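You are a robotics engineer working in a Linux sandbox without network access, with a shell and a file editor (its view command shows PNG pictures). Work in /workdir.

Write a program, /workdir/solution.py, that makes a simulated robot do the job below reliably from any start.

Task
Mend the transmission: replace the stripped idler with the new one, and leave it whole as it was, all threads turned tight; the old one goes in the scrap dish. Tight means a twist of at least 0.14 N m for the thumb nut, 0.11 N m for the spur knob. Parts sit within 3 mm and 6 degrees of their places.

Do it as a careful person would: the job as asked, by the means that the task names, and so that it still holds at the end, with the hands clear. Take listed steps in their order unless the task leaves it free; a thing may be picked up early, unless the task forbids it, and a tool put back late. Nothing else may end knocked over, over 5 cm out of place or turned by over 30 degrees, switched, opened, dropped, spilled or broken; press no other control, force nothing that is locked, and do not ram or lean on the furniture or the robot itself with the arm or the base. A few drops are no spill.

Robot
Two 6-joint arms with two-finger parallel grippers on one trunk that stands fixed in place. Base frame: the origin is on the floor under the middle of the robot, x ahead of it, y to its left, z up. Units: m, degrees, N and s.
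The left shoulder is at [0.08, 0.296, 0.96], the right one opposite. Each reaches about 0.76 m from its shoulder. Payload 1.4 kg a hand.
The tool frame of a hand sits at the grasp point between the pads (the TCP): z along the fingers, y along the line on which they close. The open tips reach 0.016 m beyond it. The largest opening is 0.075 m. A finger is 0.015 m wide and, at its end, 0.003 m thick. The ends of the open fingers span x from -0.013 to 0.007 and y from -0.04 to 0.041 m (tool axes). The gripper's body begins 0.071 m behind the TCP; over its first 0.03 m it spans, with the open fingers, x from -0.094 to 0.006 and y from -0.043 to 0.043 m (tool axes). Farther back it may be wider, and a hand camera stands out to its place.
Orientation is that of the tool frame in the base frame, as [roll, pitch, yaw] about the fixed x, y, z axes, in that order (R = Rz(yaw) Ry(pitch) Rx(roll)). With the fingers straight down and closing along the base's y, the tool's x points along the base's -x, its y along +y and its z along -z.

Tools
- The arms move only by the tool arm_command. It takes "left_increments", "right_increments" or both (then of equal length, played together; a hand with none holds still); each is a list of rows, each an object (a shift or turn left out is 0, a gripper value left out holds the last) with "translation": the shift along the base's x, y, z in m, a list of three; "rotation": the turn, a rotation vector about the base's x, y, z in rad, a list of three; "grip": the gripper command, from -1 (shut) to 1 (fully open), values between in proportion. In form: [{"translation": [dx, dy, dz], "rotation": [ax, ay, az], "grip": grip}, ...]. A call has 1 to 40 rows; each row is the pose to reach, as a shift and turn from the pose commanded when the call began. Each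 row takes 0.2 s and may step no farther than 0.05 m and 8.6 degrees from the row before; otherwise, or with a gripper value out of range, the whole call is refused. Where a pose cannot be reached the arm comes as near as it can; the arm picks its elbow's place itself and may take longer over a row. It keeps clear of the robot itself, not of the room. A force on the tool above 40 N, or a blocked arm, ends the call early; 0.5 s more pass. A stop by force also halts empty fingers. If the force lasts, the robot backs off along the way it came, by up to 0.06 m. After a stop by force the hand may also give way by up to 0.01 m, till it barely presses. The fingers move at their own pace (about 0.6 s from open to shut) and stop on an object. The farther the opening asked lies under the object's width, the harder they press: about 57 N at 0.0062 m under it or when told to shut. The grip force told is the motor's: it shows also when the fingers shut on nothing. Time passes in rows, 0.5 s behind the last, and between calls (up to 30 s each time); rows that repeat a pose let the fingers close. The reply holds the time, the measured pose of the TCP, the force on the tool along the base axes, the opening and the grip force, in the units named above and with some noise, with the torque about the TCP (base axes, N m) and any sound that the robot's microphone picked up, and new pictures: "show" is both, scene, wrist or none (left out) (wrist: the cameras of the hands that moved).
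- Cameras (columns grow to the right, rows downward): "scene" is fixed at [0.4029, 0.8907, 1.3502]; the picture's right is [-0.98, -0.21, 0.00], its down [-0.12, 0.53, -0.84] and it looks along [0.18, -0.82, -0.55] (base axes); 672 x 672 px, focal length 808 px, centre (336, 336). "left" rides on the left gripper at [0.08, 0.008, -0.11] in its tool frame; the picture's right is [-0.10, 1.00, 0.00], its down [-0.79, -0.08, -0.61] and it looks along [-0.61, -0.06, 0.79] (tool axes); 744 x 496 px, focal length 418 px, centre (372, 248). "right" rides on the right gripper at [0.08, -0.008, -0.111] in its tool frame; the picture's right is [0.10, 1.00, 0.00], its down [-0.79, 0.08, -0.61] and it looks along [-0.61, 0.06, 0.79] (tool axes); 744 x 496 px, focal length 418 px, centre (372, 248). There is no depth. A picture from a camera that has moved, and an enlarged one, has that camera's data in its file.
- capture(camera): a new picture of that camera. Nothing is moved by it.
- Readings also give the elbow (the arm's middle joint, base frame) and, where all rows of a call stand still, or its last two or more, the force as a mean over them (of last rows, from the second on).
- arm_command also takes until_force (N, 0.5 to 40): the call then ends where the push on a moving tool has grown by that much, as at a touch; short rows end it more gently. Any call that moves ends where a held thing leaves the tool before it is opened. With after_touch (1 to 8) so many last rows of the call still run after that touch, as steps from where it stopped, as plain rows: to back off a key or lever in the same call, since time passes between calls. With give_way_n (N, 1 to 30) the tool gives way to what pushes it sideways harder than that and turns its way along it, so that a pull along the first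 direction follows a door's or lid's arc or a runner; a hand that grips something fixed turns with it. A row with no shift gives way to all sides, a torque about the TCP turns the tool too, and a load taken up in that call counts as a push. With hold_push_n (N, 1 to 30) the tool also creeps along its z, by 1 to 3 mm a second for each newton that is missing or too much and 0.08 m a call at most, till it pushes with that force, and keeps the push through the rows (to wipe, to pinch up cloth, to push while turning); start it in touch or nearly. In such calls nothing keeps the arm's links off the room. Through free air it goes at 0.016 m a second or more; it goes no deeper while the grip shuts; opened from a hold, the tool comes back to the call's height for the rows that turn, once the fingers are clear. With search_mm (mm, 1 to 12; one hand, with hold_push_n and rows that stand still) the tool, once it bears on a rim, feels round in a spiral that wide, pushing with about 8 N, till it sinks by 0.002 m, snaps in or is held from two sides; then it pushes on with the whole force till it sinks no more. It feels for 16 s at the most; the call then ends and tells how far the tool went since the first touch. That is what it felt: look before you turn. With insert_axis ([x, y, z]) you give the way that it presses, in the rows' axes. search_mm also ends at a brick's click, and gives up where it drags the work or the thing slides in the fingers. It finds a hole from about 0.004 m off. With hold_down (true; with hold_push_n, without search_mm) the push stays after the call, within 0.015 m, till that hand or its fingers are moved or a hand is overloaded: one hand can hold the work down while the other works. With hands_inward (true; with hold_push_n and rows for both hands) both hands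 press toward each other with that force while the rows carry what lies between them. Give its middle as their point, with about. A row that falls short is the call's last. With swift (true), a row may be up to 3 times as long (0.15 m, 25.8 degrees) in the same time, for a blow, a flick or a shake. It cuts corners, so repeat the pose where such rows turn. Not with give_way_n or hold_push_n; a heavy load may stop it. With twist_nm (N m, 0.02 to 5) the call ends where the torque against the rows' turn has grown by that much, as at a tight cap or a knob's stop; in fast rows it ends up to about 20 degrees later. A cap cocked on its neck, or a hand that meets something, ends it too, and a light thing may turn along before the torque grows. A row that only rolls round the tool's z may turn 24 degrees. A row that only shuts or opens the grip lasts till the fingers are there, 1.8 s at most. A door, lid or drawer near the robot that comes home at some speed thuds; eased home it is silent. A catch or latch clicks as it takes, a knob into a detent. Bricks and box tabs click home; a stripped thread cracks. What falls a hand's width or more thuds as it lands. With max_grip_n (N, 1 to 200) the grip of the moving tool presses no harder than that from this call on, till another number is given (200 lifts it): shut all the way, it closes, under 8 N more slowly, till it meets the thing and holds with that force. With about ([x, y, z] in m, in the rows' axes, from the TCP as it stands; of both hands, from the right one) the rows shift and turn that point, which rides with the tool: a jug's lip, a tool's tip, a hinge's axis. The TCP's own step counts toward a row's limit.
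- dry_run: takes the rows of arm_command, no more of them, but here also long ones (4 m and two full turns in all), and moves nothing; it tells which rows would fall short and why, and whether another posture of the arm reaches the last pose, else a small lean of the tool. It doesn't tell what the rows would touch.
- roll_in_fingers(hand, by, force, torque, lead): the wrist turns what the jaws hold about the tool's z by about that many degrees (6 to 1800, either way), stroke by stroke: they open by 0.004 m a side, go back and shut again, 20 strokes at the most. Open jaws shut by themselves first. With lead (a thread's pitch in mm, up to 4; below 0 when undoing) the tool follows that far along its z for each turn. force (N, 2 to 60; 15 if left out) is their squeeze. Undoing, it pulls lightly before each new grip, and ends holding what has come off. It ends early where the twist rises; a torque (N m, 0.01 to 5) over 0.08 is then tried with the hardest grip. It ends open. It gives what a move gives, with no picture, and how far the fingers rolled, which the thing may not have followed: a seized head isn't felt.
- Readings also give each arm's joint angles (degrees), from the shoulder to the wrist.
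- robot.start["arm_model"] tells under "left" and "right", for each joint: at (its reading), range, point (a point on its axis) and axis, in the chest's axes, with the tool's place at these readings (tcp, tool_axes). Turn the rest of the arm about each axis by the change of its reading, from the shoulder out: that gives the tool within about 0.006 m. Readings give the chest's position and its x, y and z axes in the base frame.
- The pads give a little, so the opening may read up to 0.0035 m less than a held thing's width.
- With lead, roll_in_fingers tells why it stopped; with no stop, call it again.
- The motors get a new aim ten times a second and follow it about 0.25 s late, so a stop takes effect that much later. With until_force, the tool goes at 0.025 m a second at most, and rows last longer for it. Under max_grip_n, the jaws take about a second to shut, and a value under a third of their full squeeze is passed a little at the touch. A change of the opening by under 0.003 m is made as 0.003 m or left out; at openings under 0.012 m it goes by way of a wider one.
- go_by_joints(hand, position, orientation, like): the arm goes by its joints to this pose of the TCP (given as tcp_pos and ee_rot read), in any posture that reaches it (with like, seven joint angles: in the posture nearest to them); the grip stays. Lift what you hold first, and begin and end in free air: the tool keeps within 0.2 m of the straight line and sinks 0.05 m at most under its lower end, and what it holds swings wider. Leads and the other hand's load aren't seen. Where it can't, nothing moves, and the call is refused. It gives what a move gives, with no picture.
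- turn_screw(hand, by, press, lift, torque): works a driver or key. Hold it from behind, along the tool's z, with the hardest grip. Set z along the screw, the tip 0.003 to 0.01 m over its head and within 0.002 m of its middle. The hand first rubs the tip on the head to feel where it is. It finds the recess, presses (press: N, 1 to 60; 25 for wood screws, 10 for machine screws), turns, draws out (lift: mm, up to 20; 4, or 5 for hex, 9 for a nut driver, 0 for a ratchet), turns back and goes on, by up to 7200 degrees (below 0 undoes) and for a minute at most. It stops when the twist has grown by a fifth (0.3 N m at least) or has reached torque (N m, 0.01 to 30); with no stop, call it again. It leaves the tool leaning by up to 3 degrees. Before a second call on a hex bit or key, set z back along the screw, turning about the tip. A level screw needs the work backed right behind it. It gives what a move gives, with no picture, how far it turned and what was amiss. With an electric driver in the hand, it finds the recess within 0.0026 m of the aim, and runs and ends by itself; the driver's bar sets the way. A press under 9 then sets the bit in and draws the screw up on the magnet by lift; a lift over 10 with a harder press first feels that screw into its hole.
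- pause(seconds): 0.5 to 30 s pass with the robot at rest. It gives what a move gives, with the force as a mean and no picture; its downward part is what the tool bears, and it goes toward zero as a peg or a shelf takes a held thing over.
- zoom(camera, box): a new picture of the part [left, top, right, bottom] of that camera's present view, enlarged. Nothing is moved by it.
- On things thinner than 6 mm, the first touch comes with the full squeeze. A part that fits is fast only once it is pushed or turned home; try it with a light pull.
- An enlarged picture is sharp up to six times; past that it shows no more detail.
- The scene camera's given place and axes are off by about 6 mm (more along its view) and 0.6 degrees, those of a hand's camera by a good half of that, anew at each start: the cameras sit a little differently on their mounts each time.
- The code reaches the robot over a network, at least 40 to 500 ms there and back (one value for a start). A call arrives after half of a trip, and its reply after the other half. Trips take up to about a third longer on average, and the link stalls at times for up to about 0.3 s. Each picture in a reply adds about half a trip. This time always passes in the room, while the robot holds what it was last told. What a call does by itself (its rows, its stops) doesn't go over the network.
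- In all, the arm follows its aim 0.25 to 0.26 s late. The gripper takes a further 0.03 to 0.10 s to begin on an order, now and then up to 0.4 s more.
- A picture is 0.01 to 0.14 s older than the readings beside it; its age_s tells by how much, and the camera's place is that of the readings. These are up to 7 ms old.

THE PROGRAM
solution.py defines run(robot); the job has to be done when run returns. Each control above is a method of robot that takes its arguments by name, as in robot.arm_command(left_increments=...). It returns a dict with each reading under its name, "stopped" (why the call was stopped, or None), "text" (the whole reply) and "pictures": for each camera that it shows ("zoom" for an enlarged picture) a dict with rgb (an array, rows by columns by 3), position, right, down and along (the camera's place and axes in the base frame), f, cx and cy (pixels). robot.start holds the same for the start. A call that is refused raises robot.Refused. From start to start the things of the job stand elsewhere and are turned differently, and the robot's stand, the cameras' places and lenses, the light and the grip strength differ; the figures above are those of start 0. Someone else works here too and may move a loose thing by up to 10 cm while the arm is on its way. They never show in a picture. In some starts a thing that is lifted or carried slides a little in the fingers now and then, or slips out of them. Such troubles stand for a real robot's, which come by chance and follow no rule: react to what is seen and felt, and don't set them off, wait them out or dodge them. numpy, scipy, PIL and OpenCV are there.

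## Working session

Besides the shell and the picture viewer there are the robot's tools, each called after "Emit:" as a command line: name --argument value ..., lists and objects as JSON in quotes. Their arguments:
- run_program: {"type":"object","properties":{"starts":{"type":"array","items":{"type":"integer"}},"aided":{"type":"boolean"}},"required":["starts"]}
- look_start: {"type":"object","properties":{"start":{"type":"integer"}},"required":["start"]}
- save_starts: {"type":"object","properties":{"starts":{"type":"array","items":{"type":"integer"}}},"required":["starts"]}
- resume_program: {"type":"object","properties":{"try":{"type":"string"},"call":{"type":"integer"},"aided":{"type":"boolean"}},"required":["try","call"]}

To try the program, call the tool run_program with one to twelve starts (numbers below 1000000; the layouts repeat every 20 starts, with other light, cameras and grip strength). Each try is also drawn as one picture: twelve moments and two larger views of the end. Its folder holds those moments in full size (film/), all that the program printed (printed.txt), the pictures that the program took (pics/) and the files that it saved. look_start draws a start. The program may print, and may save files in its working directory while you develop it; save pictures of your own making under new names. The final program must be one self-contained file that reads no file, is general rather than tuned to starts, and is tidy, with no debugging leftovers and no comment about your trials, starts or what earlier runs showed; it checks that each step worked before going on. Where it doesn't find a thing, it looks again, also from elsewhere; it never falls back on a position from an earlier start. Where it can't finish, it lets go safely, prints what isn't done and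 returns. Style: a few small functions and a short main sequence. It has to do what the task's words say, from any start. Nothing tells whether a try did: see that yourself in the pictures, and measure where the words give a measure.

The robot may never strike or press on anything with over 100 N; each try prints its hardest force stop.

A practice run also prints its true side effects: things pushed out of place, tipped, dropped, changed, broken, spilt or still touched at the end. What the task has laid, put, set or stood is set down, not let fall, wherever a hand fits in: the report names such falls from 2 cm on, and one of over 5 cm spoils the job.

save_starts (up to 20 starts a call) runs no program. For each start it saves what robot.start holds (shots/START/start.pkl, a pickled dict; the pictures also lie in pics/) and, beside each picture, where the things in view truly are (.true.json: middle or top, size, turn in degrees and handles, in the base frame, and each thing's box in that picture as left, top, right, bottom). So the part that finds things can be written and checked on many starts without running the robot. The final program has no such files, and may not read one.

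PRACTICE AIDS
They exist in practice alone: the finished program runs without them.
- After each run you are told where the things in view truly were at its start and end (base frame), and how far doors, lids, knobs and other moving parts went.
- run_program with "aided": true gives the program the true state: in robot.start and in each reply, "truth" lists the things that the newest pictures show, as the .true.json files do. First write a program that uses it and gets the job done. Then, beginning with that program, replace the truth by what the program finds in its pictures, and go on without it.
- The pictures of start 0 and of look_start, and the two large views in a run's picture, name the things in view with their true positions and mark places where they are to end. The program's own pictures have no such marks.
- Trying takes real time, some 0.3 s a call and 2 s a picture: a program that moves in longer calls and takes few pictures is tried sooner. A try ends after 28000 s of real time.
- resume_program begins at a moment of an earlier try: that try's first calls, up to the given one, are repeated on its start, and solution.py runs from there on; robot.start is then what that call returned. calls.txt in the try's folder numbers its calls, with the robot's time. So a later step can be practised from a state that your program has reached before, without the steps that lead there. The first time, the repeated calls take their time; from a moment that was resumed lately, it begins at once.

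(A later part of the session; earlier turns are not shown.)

Emit:
run_program --starts '[60,61,62,63,64,65,66,67,68,69,70,71]' --aided true

```text
start 60: the program ran to its end; ended at 1237 s after 619 calls; force stops 0; side effects: none; picture: runs/052_start60/film.png
truly, at the start (base frame, m): idler middle [0.559, 0.036, 0.749], turned 127.0 degrees; transmission cover middle [0.56, 0.202, 0.775], turned -90.0 degrees; spur gear middle [0.56, 0.232, 0.796], turned -90.0 degrees; thumb nut middle [0.56, 0.272, 0.793], turned -90.0 degrees; thumb nut middle [0.56, 0.132, 0.793], turned -90.0 degrees; spur knob middle [0.56, 0.232, 0.81], turned -90.0 degrees; gear scrap top [0.528, -0.086, 0.744], turned -138.0 degrees; scrap dish middle [0.528, -0.086, 0.752], turned -138.0 degrees
truly, at the end (base frame, m): top gear middle [0.56, 0.232, 0.78], turned -91.0 degrees; output gear middle [0.56, 0.173, 0.771], turned -90.0 degrees; idler middle [0.559, 0.036, 0.749], turned 127.0 degrees; transmission cover middle [0.444, 0.403, 0.75], turned 15.0 degrees; spur gear middle [0.455, 0.191, 0.747], turned -46.0 degrees; thumb nut middle [0.412, 0.282, 0.747], turned -16.0 degrees; thumb nut middle [0.408, 0.237, 0.747], turned -15.0 degrees; spur knob middle [0.457, 0.253, 0.747], turned -16.0 degrees; stripped idler middle [0.56, 0.209, 0.771], turned -90.0 degrees; gear scrap top [0.528, -0.086, 0.744], turned -138.0 degrees
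[441] MISHAP the fingers missed the cover 
[491] MISHAP the fingers missed the cover 
[596] MISHAP? no stance to fetch 0.2 0.2

start 61: the program ran to its end; ended at 1401 s after 711 calls; force stops 0; side effects: none; picture: runs/052_start61/film.png
truly, at the start (base frame, m): idler middle [0.286, 0.04, 0.749], turned -134.0 degrees; transmission cover middle [0.41, 0.102, 0.775], turned -90.0 degrees; spur gear middle [0.41, 0.132, 0.796], turned -90.0 degrees; thumb nut middle [0.41, 0.172, 0.793], turned -90.0 degrees; thumb nut middle [0.41, 0.032, 0.793], turned -90.0 degrees; spur knob middle [0.41, 0.132, 0.81], turned -90.0 degrees; gear scrap top [0.442, -0.207, 0.744], turned -76.0 degrees; scrap dish middle [0.442, -0.207, 0.752], turned -76.0 degrees; leaflet middle [0.712, 0.115, 0.873], turned -74.0 degrees
truly, at the end (base frame, m): top gear middle [0.41, 0.132, 0.78], turned -91.0 degrees; output gear middle [0.41, 0.073, 0.771], turned -90.0 degrees; idler middle [0.286, 0.04, 0.749], turned -134.0 degrees; transmission cover middle [0.305, 0.332, 0.75], turned 15.0 degrees; spur gear middle [0.305, 0.211, 0.747], turned -44.0 degrees; thumb nut middle [0.319, 0.106, 0.747], turned -7.0 degrees; thumb nut middle [0.261, 0.137, 0.747], turned 166.0 degrees; spur knob middle [0.305, 0.152, 0.747], turned -149.0 degrees; stripped idler middle [0.41, 0.109, 0.771], turned -90.0 degrees; gear scrap top [0.442, -0.207, 0.744], turned -76.0 degrees; scrap dish middle [0.442, -0.207, 0.752], turned -76.0 degrees
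[328] MISHAP the fingers missed the cover 
[387] MISHAP the fingers missed the cover 
[462] MISHAP? not made out in hand cover
[519] MISHAP the fingers missed the cover

start 62: the program ran to its end; ended at 1022 s after 554 calls; force stops 0; side effects: none; picture: runs/052_start62/film.png
truly, at the start (base frame, m): idler middle [0.333, -0.038, 0.749], turned -23.0 degrees; transmission cover middle [0.51, 0.102, 0.775], turned -90.0 degrees; spur gear middle [0.51, 0.132, 0.796], turned -90.0 degrees; thumb nut middle [0.51, 0.172, 0.793], turned -90.0 degrees; thumb nut middle [0.51, 0.032, 0.793], turned -90.0 degrees; spur knob middle [0.51, 0.132, 0.81], turned -90.0 degrees; gear scrap top [0.525, -0.21, 0.744], turned -91.0 degrees; scrap dish middle [0.525, -0.21, 0.752], turned -91.0 degrees
truly, at the end (base frame, m): top gear middle [0.51, 0.132, 0.78], turned -90.0 degrees; output gear middle [0.51, 0.073, 0.771], turned -90.0 degrees; idler middle [0.333, -0.038, 0.749], turned -23.0 degrees; transmission cover middle [0.405, 0.349, 0.75], turned 0.0 degrees; spur gear middle [0.407, 0.214, 0.747], turned -45.0 degrees; thumb nut middle [0.392, 0.108, 0.747], turned -16.0 degrees; thumb nut middle [0.361, 0.151, 0.747], turned -30.0 degrees; spur knob middle [0.408, 0.15, 0.747], turned -150.0 degrees; stripped idler middle [0.51, 0.109, 0.771], turned -90.0 degrees; gear scrap top [0.525, -0.21, 0.744], turned -91.0 degrees; scrap dish middle [0.525, -0.21, 0.752], turned -91.0 degrees
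[526] MISHAP? no stance to fetch 0.2 0.2

start 63: the program ran to its end; ended at 1097 s after 549 calls; force stops 0; side effects: none; picture: runs/052_start63/film.png
truly, at the start (base frame, m): idler middle [0.337, 0.302, 0.749], turned -113.0 degrees; transmission cover middle [0.51, 0.202, 0.775], turned -90.0 degrees; spur gear middle [0.51, 0.232, 0.796], turned -90.0 degrees; thumb nut middle [0.51, 0.272, 0.793], turned -90.0 degrees; thumb nut middle [0.51, 0.132, 0.793], turned -90.0 degrees; spur knob middle [0.51, 0.232, 0.81], turned -90.0 degrees; gear scrap top [0.498, -0.032, 0.744], turned 52.0 degrees; scrap dish middle [0.498, -0.032, 0.752], turned 52.0 degrees
truly, at the end (base frame, m): top gear middle [0.51, 0.232, 0.78], turned -90.0 degrees; output gear middle [0.51, 0.173, 0.771], turned -90.0 degrees; idler middle [0.337, 0.302, 0.749], turned -113.0 degrees; transmission cover middle [0.39, 0.417, 0.75], turned 15.0 degrees; spur gear middle [0.406, 0.19, 0.747], turned -45.0 degrees; thumb nut middle [0.392, 0.295, 0.747], turned -8.0 degrees; thumb nut middle [0.362, 0.236, 0.747], turned -17.0 degrees; spur knob middle [0.405, 0.254, 0.747], turned 0.0 degrees; stripped idler middle [0.51, 0.209, 0.771], turned -90.0 degrees; gear scrap top [0.498, -0.032, 0.744], turned 52.0 degrees
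[336] MISHAP the fingers missed the cover 
[521] MISHAP? no stance to fetch 0.2 0.2

start 64: the program ran to its end; ended at 1220 s after 582 calls; force stops 0; side effects: none; picture: runs/052_start64/film.png
truly, at the start (base frame, m): idler middle [0.442, -0.056, 0.749], turned 21.0 degrees; transmission cover middle [0.41, 0.102, 0.775], turned -90.0 degrees; spur gear middle [0.41, 0.132, 0.796], turned -90.0 degrees; thumb nut middle [0.41, 0.172, 0.793], turned -90.0 degrees; thumb nut middle [0.41, 0.032, 0.793], turned -90.0 degrees; spur knob middle [0.41, 0.132, 0.81], turned -90.0 degrees; gear scrap top [0.579, -0.105, 0.744], turned -120.0 degrees; scrap dish middle [0.579, -0.105, 0.752], turned -120.0 degrees; leaflet middle [0.68, 0.212, 0.873], turned -84.0 degrees
truly, at the end (base frame, m): top gear middle [0.41, 0.132, 0.78], turned -89.0 degrees; output gear middle [0.41, 0.073, 0.771], turned -90.0 degrees; idler middle [0.442, -0.056, 0.749], turned 21.0 degrees; transmission cover middle [0.35, 0.333, 0.75], turned 0.0 degrees; spur gear middle [0.307, 0.215, 0.747], turned -74.0 degrees; thumb nut middle [0.29, 0.104, 0.747], turned 46.0 degrees; spur knob middle [0.306, 0.15, 0.747], turned -180.0 degrees; stripped idler middle [0.41, 0.109, 0.771], turned -90.0 degrees; gear scrap top [0.579, -0.105, 0.744], turned -120.0 degrees
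[407] MISHAP the fingers missed the cover

start 65: the program ran to its end; ended at 1119 s after 517 calls; force stops 0; side effects: none; picture: runs/052_start65/film.png
truly, at the start (base frame, m): idler middle [0.53, 0.12, 0.749], turned -153.0 degrees; transmission cover middle [0.46, 0.252, 0.775], turned -90.0 degrees; spur gear middle [0.46, 0.282, 0.796], turned -90.0 degrees; thumb nut middle [0.46, 0.322, 0.793], turned -90.0 degrees; thumb nut middle [0.46, 0.182, 0.793], turned -90.0 degrees; spur knob middle [0.46, 0.282, 0.81], turned -90.0 degrees; gear scrap top [0.54, -0.082, 0.744], turned -63.0 degrees; scrap dish middle [0.54, -0.082, 0.752], turned -63.0 degrees; leaflet middle [0.718, 0.314, 0.873], turned -81.0 degrees
truly, at the end (base frame, m): top gear middle [0.46, 0.282, 0.78], turned -90.0 degrees; output gear middle [0.46, 0.223, 0.771], turned -90.0 degrees; idler middle [0.53, 0.12, 0.749], turned -153.0 degrees; transmission cover middle [0.473, 0.468, 0.75], turned 16.0 degrees; spur gear middle [0.357, 0.245, 0.747], turned -45.0 degrees; thumb nut middle [0.371, 0.346, 0.747], turned -2.0 degrees; spur knob middle [0.357, 0.302, 0.747], turned -135.0 degrees; stripped idler middle [0.46, 0.259, 0.771], turned -90.0 degrees; gear scrap top [0.54, -0.082, 0.744], turned -63.0 degrees
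[367] MISHAP? not made out in hand cover
[399] MISHAP the cover does not show from close by 
[495] MISHAP? no stance to fetch 0.2 0.2

start 66: the program ran to its end; ended at 1168 s after 546 calls; force stops 0; side effects: none; picture: runs/052_start66/film.png
truly, at the start (base frame, m): idler middle [0.305, -0.043, 0.749], turned -52.0 degrees; transmission cover middle [0.41, 0.102, 0.775], turned -90.0 degrees; spur gear middle [0.41, 0.132, 0.796], turned -90.0 degrees; thumb nut middle [0.41, 0.172, 0.793], turned -90.0 degrees; thumb nut middle [0.41, 0.032, 0.793], turned -90.0 degrees; spur knob middle [0.41, 0.132, 0.81], turned -90.0 degrees; gear scrap top [0.469, -0.237, 0.744], turned -57.0 degrees; leaflet middle [0.615, 0.226, 0.873], turned -88.0 degrees; scrap dish middle [0.469, -0.237, 0.752], turned -57.0 degrees
truly, at the end (base frame, m): top gear middle [0.41, 0.132, 0.78], turned -91.0 degrees; output gear middle [0.41, 0.073, 0.771], turned -90.0 degrees; idler middle [0.305, -0.043, 0.749], turned -52.0 degrees; transmission cover middle [0.304, 0.324, 0.75], turned 29.0 degrees; spur gear middle [0.306, 0.093, 0.747], turned -61.0 degrees; thumb nut middle [0.321, 0.197, 0.747], turned -16.0 degrees; thumb nut middle [0.259, 0.137, 0.747], turned -60.0 degrees; spur knob middle [0.306, 0.151, 0.747], turned -31.0 degrees; stripped idler middle [0.41, 0.109, 0.771], turned -90.0 degrees; gear scrap top [0.469, -0.237, 0.744], turned -57.0 degrees; scrap dish middle [0.469, -0.237, 0.752], turned -57.0 degrees; leaflet middle [0.615, 0.226, 0.873], turned -88.0 degrees

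start 67: the program ran to its end; ended at 1195 s after 537 calls; force stops 0; side effects: none; picture: runs/052_start67/film.png
truly, at the start (base frame, m): idler middle [0.324, -0.003, 0.749], turned 34.0 degrees; transmission cover middle [0.36, 0.152, 0.775], turned -90.0 degrees; spur gear middle [0.36, 0.182, 0.796], turned -90.0 degrees; thumb nut middle [0.36, 0.222, 0.793], turned -90.0 degrees; thumb nut middle [0.36, 0.082, 0.793], turned -90.0 degrees; spur knob middle [0.36, 0.182, 0.81], turned -90.0 degrees; gear scrap top [0.462, -0.045, 0.744], turned -99.0 degrees; scrap dish middle [0.462, -0.045, 0.752], turned -99.0 degrees; leaflet middle [0.639, 0.171, 0.873], turned -87.0 degrees
truly, at the end (base frame, m): top gear middle [0.36, 0.182, 0.78], turned -90.0 degrees; output gear middle [0.36, 0.123, 0.771], turned -90.0 degrees; idler middle [0.324, -0.003, 0.749], turned 34.0 degrees; transmission cover middle [0.346, 0.398, 0.75], turned 15.0 degrees; spur gear middle [0.252, 0.139, 0.747], turned -87.0 degrees; thumb nut middle [0.27, 0.247, 0.747], turned -67.0 degrees; thumb nut middle [0.257, 0.293, 0.747], turned 166.0 degrees; spur knob middle [0.256, 0.203, 0.747], turned 165.0 degrees; stripped idler middle [0.36, 0.159, 0.771], turned -90.0 degrees; gear scrap top [0.462, -0.045, 0.744], turned -99.0 degrees
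[331] MISHAP the fingers missed the cover 
[402] MISHAP? not made out in hand cover
[516] MISHAP? no stance to fetch 0.2 0.2

start 68: the program ran to its end; ended at 1106 s after 513 calls; force stops 0; side effects: none; picture: runs/052_start68/film.png
truly, at the start (base frame, m): idler middle [0.283, 0.011, 0.749], turned 175.0 degrees; transmission cover middle [0.41, 0.202, 0.775], turned -90.0 degrees; spur gear middle [0.41, 0.232, 0.796], turned -90.0 degrees; thumb nut middle [0.41, 0.272, 0.793], turned -90.0 degrees; thumb nut middle [0.41, 0.132, 0.793], turned -90.0 degrees; spur knob middle [0.41, 0.232, 0.81], turned -90.0 degrees; gear scrap top [0.4, 0.007, 0.744], turned -24.0 degrees; scrap dish middle [0.4, 0.007, 0.752], turned -24.0 degrees; leaflet middle [0.627, 0.219, 0.873], turned -85.0 degrees
truly, at the end (base frame, m): top gear middle [0.41, 0.232, 0.78], turned -90.0 degrees; output gear middle [0.41, 0.173, 0.771], turned -90.0 degrees; idler middle [0.283, 0.011, 0.749], turned 175.0 degrees; transmission cover middle [0.396, 0.418, 0.75], turned 15.0 degrees; spur gear middle [0.309, 0.193, 0.747], turned -61.0 degrees; thumb nut middle [0.321, 0.298, 0.747], turned -2.0 degrees; thumb nut middle [0.26, 0.254, 0.747], turned 165.0 degrees; spur knob middle [0.307, 0.253, 0.747], turned -164.0 degrees; stripped idler middle [0.41, 0.209, 0.771], turned -90.0 degrees; gear scrap top [0.4, 0.007, 0.744], turned -24.0 degrees; leaflet middle [0.627, 0.219, 0.873], turned -85.0 degrees
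[303] MISHAP the left arm stopped in row 1 (left hand): the held thing left the tool; the commanded 
[397] MISHAP the left arm stopped in row 8 (left hand): the held thing left the tool; the commanded 
[491] MISHAP? no stance to fetch 0.2 0.2

start 69: the program ran to its end; ended at 1188 s after 641 calls; force stops 0; side effects: none; picture: runs/052_start69/film.png
truly, at the start (base frame, m): idler middle [0.394, 0.073, 0.749], turned -170.0 degrees; transmission cover middle [0.41, 0.202, 0.775], turned -90.0 degrees; spur gear middle [0.41, 0.232, 0.796], turned -90.0 degrees; thumb nut middle [0.41, 0.272, 0.793], turned -90.0 degrees; thumb nut middle [0.41, 0.132, 0.793], turned -90.0 degrees; spur knob middle [0.41, 0.232, 0.81], turned -90.0 degrees; gear scrap top [0.357, -0.076, 0.744], turned 175.0 degrees; scrap dish middle [0.357, -0.076, 0.752], turned 175.0 degrees; leaflet middle [0.653, 0.194, 0.873], turned -89.0 degrees
truly, at the end (base frame, m): top gear middle [0.41, 0.232, 0.78], turned -90.0 degrees; output gear middle [0.41, 0.173, 0.771], turned -90.0 degrees; idler middle [0.394, 0.073, 0.749], turned -170.0 degrees; transmission cover middle [0.305, 0.419, 0.75], turned 45.0 degrees; spur gear middle [0.305, 0.19, 0.747], turned -75.0 degrees; thumb nut middle [0.319, 0.296, 0.747], turned -16.0 degrees; thumb nut middle [0.261, 0.237, 0.747], turned -61.0 degrees; spur knob middle [0.307, 0.251, 0.747], turned -47.0 degrees; stripped idler middle [0.41, 0.209, 0.771], turned -90.0 degrees; gear scrap top [0.357, -0.076, 0.744], turned 175.0 degrees; scrap dish middle [0.357, -0.076, 0.752], turned 175.0 degrees
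[338] MISHAP the left arm stopped in row 7 (left hand): the held thing left the tool; the commanded

start 70: the program ran to its end; ended at 1142 s after 588 calls; force stops 0; side effects: none; picture: runs/052_start70/film.png
truly, at the start (base frame, m): idler middle [0.545, -0.096, 0.749], turned -59.0 degrees; transmission cover middle [0.51, 0.052, 0.775], turned -90.0 degrees; spur gear middle [0.51, 0.082, 0.796], turned -90.0 degrees; thumb nut middle [0.51, 0.122, 0.793], turned -90.0 degrees; spur knob middle [0.51, 0.082, 0.81], turned -90.0 degrees; gear scrap top [0.534, -0.265, 0.744], turned -66.0 degrees; scrap dish middle [0.534, -0.265, 0.752], turned -66.0 degrees
truly, at the end (base frame, m): top gear middle [0.51, 0.083, 0.78], turned -91.0 degrees; output gear middle [0.51, 0.023, 0.771], turned -90.0 degrees; idler middle [0.545, -0.096, 0.749], turned -59.0 degrees; transmission cover middle [0.373, -0.047, 0.75], turned -30.0 degrees; spur gear middle [0.406, 0.164, 0.747], turned -46.0 degrees; thumb nut middle [0.346, 0.131, 0.747], turned -150.0 degrees; thumb nut middle [0.359, 0.086, 0.747], turned -105.0 degrees; spur knob middle [0.407, 0.101, 0.747], turned -150.0 degrees; stripped idler middle [0.51, 0.059, 0.771], turned -90.0 degrees; gear scrap top [0.534, -0.265, 0.744], turned -66.0 degrees; scrap dish middle [0.534, -0.265, 0.752], turned -66.0 degrees
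[370] MISHAP the left arm stopped in row 4 (left hand): the held thing left the tool; the commanded 
[373] MISHAP the cover is not in the fingers 
[564] MISHAP? no stance to fetch 0.2 0.2

start 71: the program ran to its end; ended at 993 s after 524 calls; force stops 0; side effects: none; picture: runs/052_start71/film.png
truly, at the start (base frame, m): idler middle [0.611, -0.004, 0.749], turned -132.0 degrees; transmission cover middle [0.56, 0.152, 0.775], turned -90.0 degrees; spur gear middle [0.56, 0.182, 0.796], turned -90.0 degrees; thumb nut middle [0.56, 0.222, 0.793], turned -90.0 degrees; thumb nut middle [0.56, 0.082, 0.793], turned -90.0 degrees; spur knob middle [0.56, 0.182, 0.81], turned -90.0 degrees; gear scrap top [0.502, -0.125, 0.744], turned -103.0 degrees; scrap dish middle [0.502, -0.125, 0.752], turned -103.0 degrees
truly, at the end (base frame, m): top gear middle [0.56, 0.182, 0.78], turned -90.0 degrees; output gear middle [0.56, 0.123, 0.771], turned -90.0 degrees; idler middle [0.611, -0.004, 0.749], turned -132.0 degrees; transmission cover middle [0.444, 0.456, 0.75], turned 15.0 degrees; spur gear middle [0.455, 0.261, 0.747], turned -30.0 degrees; thumb nut middle [0.472, 0.156, 0.747], turned -150.0 degrees; thumb nut middle [0.411, 0.185, 0.747], turned -89.0 degrees; spur knob middle [0.456, 0.202, 0.747], turned -150.0 degrees; stripped idler middle [0.56, 0.159, 0.771], turned -90.0 degrees; gear scrap top [0.502, -0.125, 0.744], turned -103.0 degrees; scrap dish middle [0.502, -0.125, 0.752], turned -103.0 degrees
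[501] MISHAP? no stance to fetch 0.2 0.2
```

```bash
cd /workdir; ls runs | tail -30; wc -l dev/*.py; cat mk.py
```

```text
046_start124
046_start125
046_start126
046_start127
046_start128
046_start129
046_start130
046_start131
046_start132
046_start133
046_start134
046_start135
047_start126
047_start128
048_start126
049_start128
050_start128
051_start128
052_start60
052_start61
052_start62
052_start63
052_start64
052_start65
052_start66
052_start67
052_start68
052_start69
052_start70
052_start71
   199 dev/arm.py
    32 dev/armerr.py
    27 dev/ba.py
    43 dev/dbg.py
    29 dev/drop.py
    16 dev/e1.py
    14 dev/e2.py
     8 dev/e3.py
    15 dev/e4.py
    26 dev/e5.py
    44 dev/e6.py
    13 dev/e7.py
     5 dev/ed.py
    32 dev/f1.py
    22 dev/f2.py
    21 dev/f3.py
    22 dev/f4.py
    13 dev/fing.py
    59 dev/fitmodel.py
    14 dev/g1.py
    21 dev/g2.py
    17 dev/g3.py
    14 dev/g4.py
    17 dev/g5.py
    29 dev/g6.py
    15 dev/g7.py
    17 dev/g8.py
    12 dev/g9.py
    11 dev/h1.py
    19 dev/h10.py
    30 dev/h11.py
    21 dev/h12.py
    14 dev/h13.py
    34 dev/h14.py
    22 dev/h15.py
    31 dev/h16.py
     8 dev/h17.py
    11 dev/h2.py
    26 dev/h3.py
    19 dev/h4.py
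    14 dev/h5.py
    14 dev/h6.py
    20 dev/h7.py
    15 dev/h8.py
    14 dev/h9.py
   829 dev/job.py
    13 dev/k1.py
    21 dev/k2.py
    21 dev/k3.py
    14 dev/k4.py
    11 dev/k5.py
    15 dev/k6.py
    17 dev/lagan.py
    32 dev/lib0.py
    64 dev/main.py
    41 dev/main0.py
    12 dev/model.py
    19 dev/parts0.py
    48 dev/pfit.py
     8 dev/pio.py
     8 dev/sheet.py
    96 dev/things.py
    76 dev/trace.py
    17 dev/u1.py
    19 dev/u2.py
    15 dev/u3.py
    17 dev/u4.py
   313 dev/vis.py
    32 dev/x1.py
     4 dev/x11.py
    57 dev/x12.py
    27 dev/x13.py
     3 dev/x14.py
    42 dev/x15.py
    48 dev/x16.py
    10 dev/x2.py
    57 dev/x3.py
     9 dev/x4.py
    25 dev/x5.py
    21 dev/x6.py
    38 dev/x7.py
    12 dev/x8.py
    19 dev/x9.py
  3249 total
"""mk.py main.py [run call]: builds solution.py for development; mk.py final: the tidy one"""
import sys,pickle,glob,base64,zlib,py_compile
R=lambda f:open(f'/workdir/dev/{f}').read()
main=sys.argv[1]
body=''.join(R(f) for f in ('vis.py','things.py','arm.py','job.py'))
if main=='final':
    s=''.join(l for l in (body+R('main.py')).splitlines(True) if not l.rstrip().endswith('# dev'))
else:
    s=body+''.join(R(f) for f in main.split(','))+R('trace.py')
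    if len(sys.argv)>2:
        marks=pickle.load(open(glob.glob(f'/workdir/runs/{sys.argv[2]}*/trace.pkl')[0],'rb'))[2]
        m=[m for m in marks if m[1]==int(sys.argv[3])][-1]; print(m[:3])
        s+=f'RESUME=pickle.loads(zlib.decompress(base64.b64decode({base64.b64encode(zlib.compress(m[3]))!r})))\n'
open('/workdir/solution.py','w').write(s); py_compile.compile('/workdir/solution.py',doraise=True)
```

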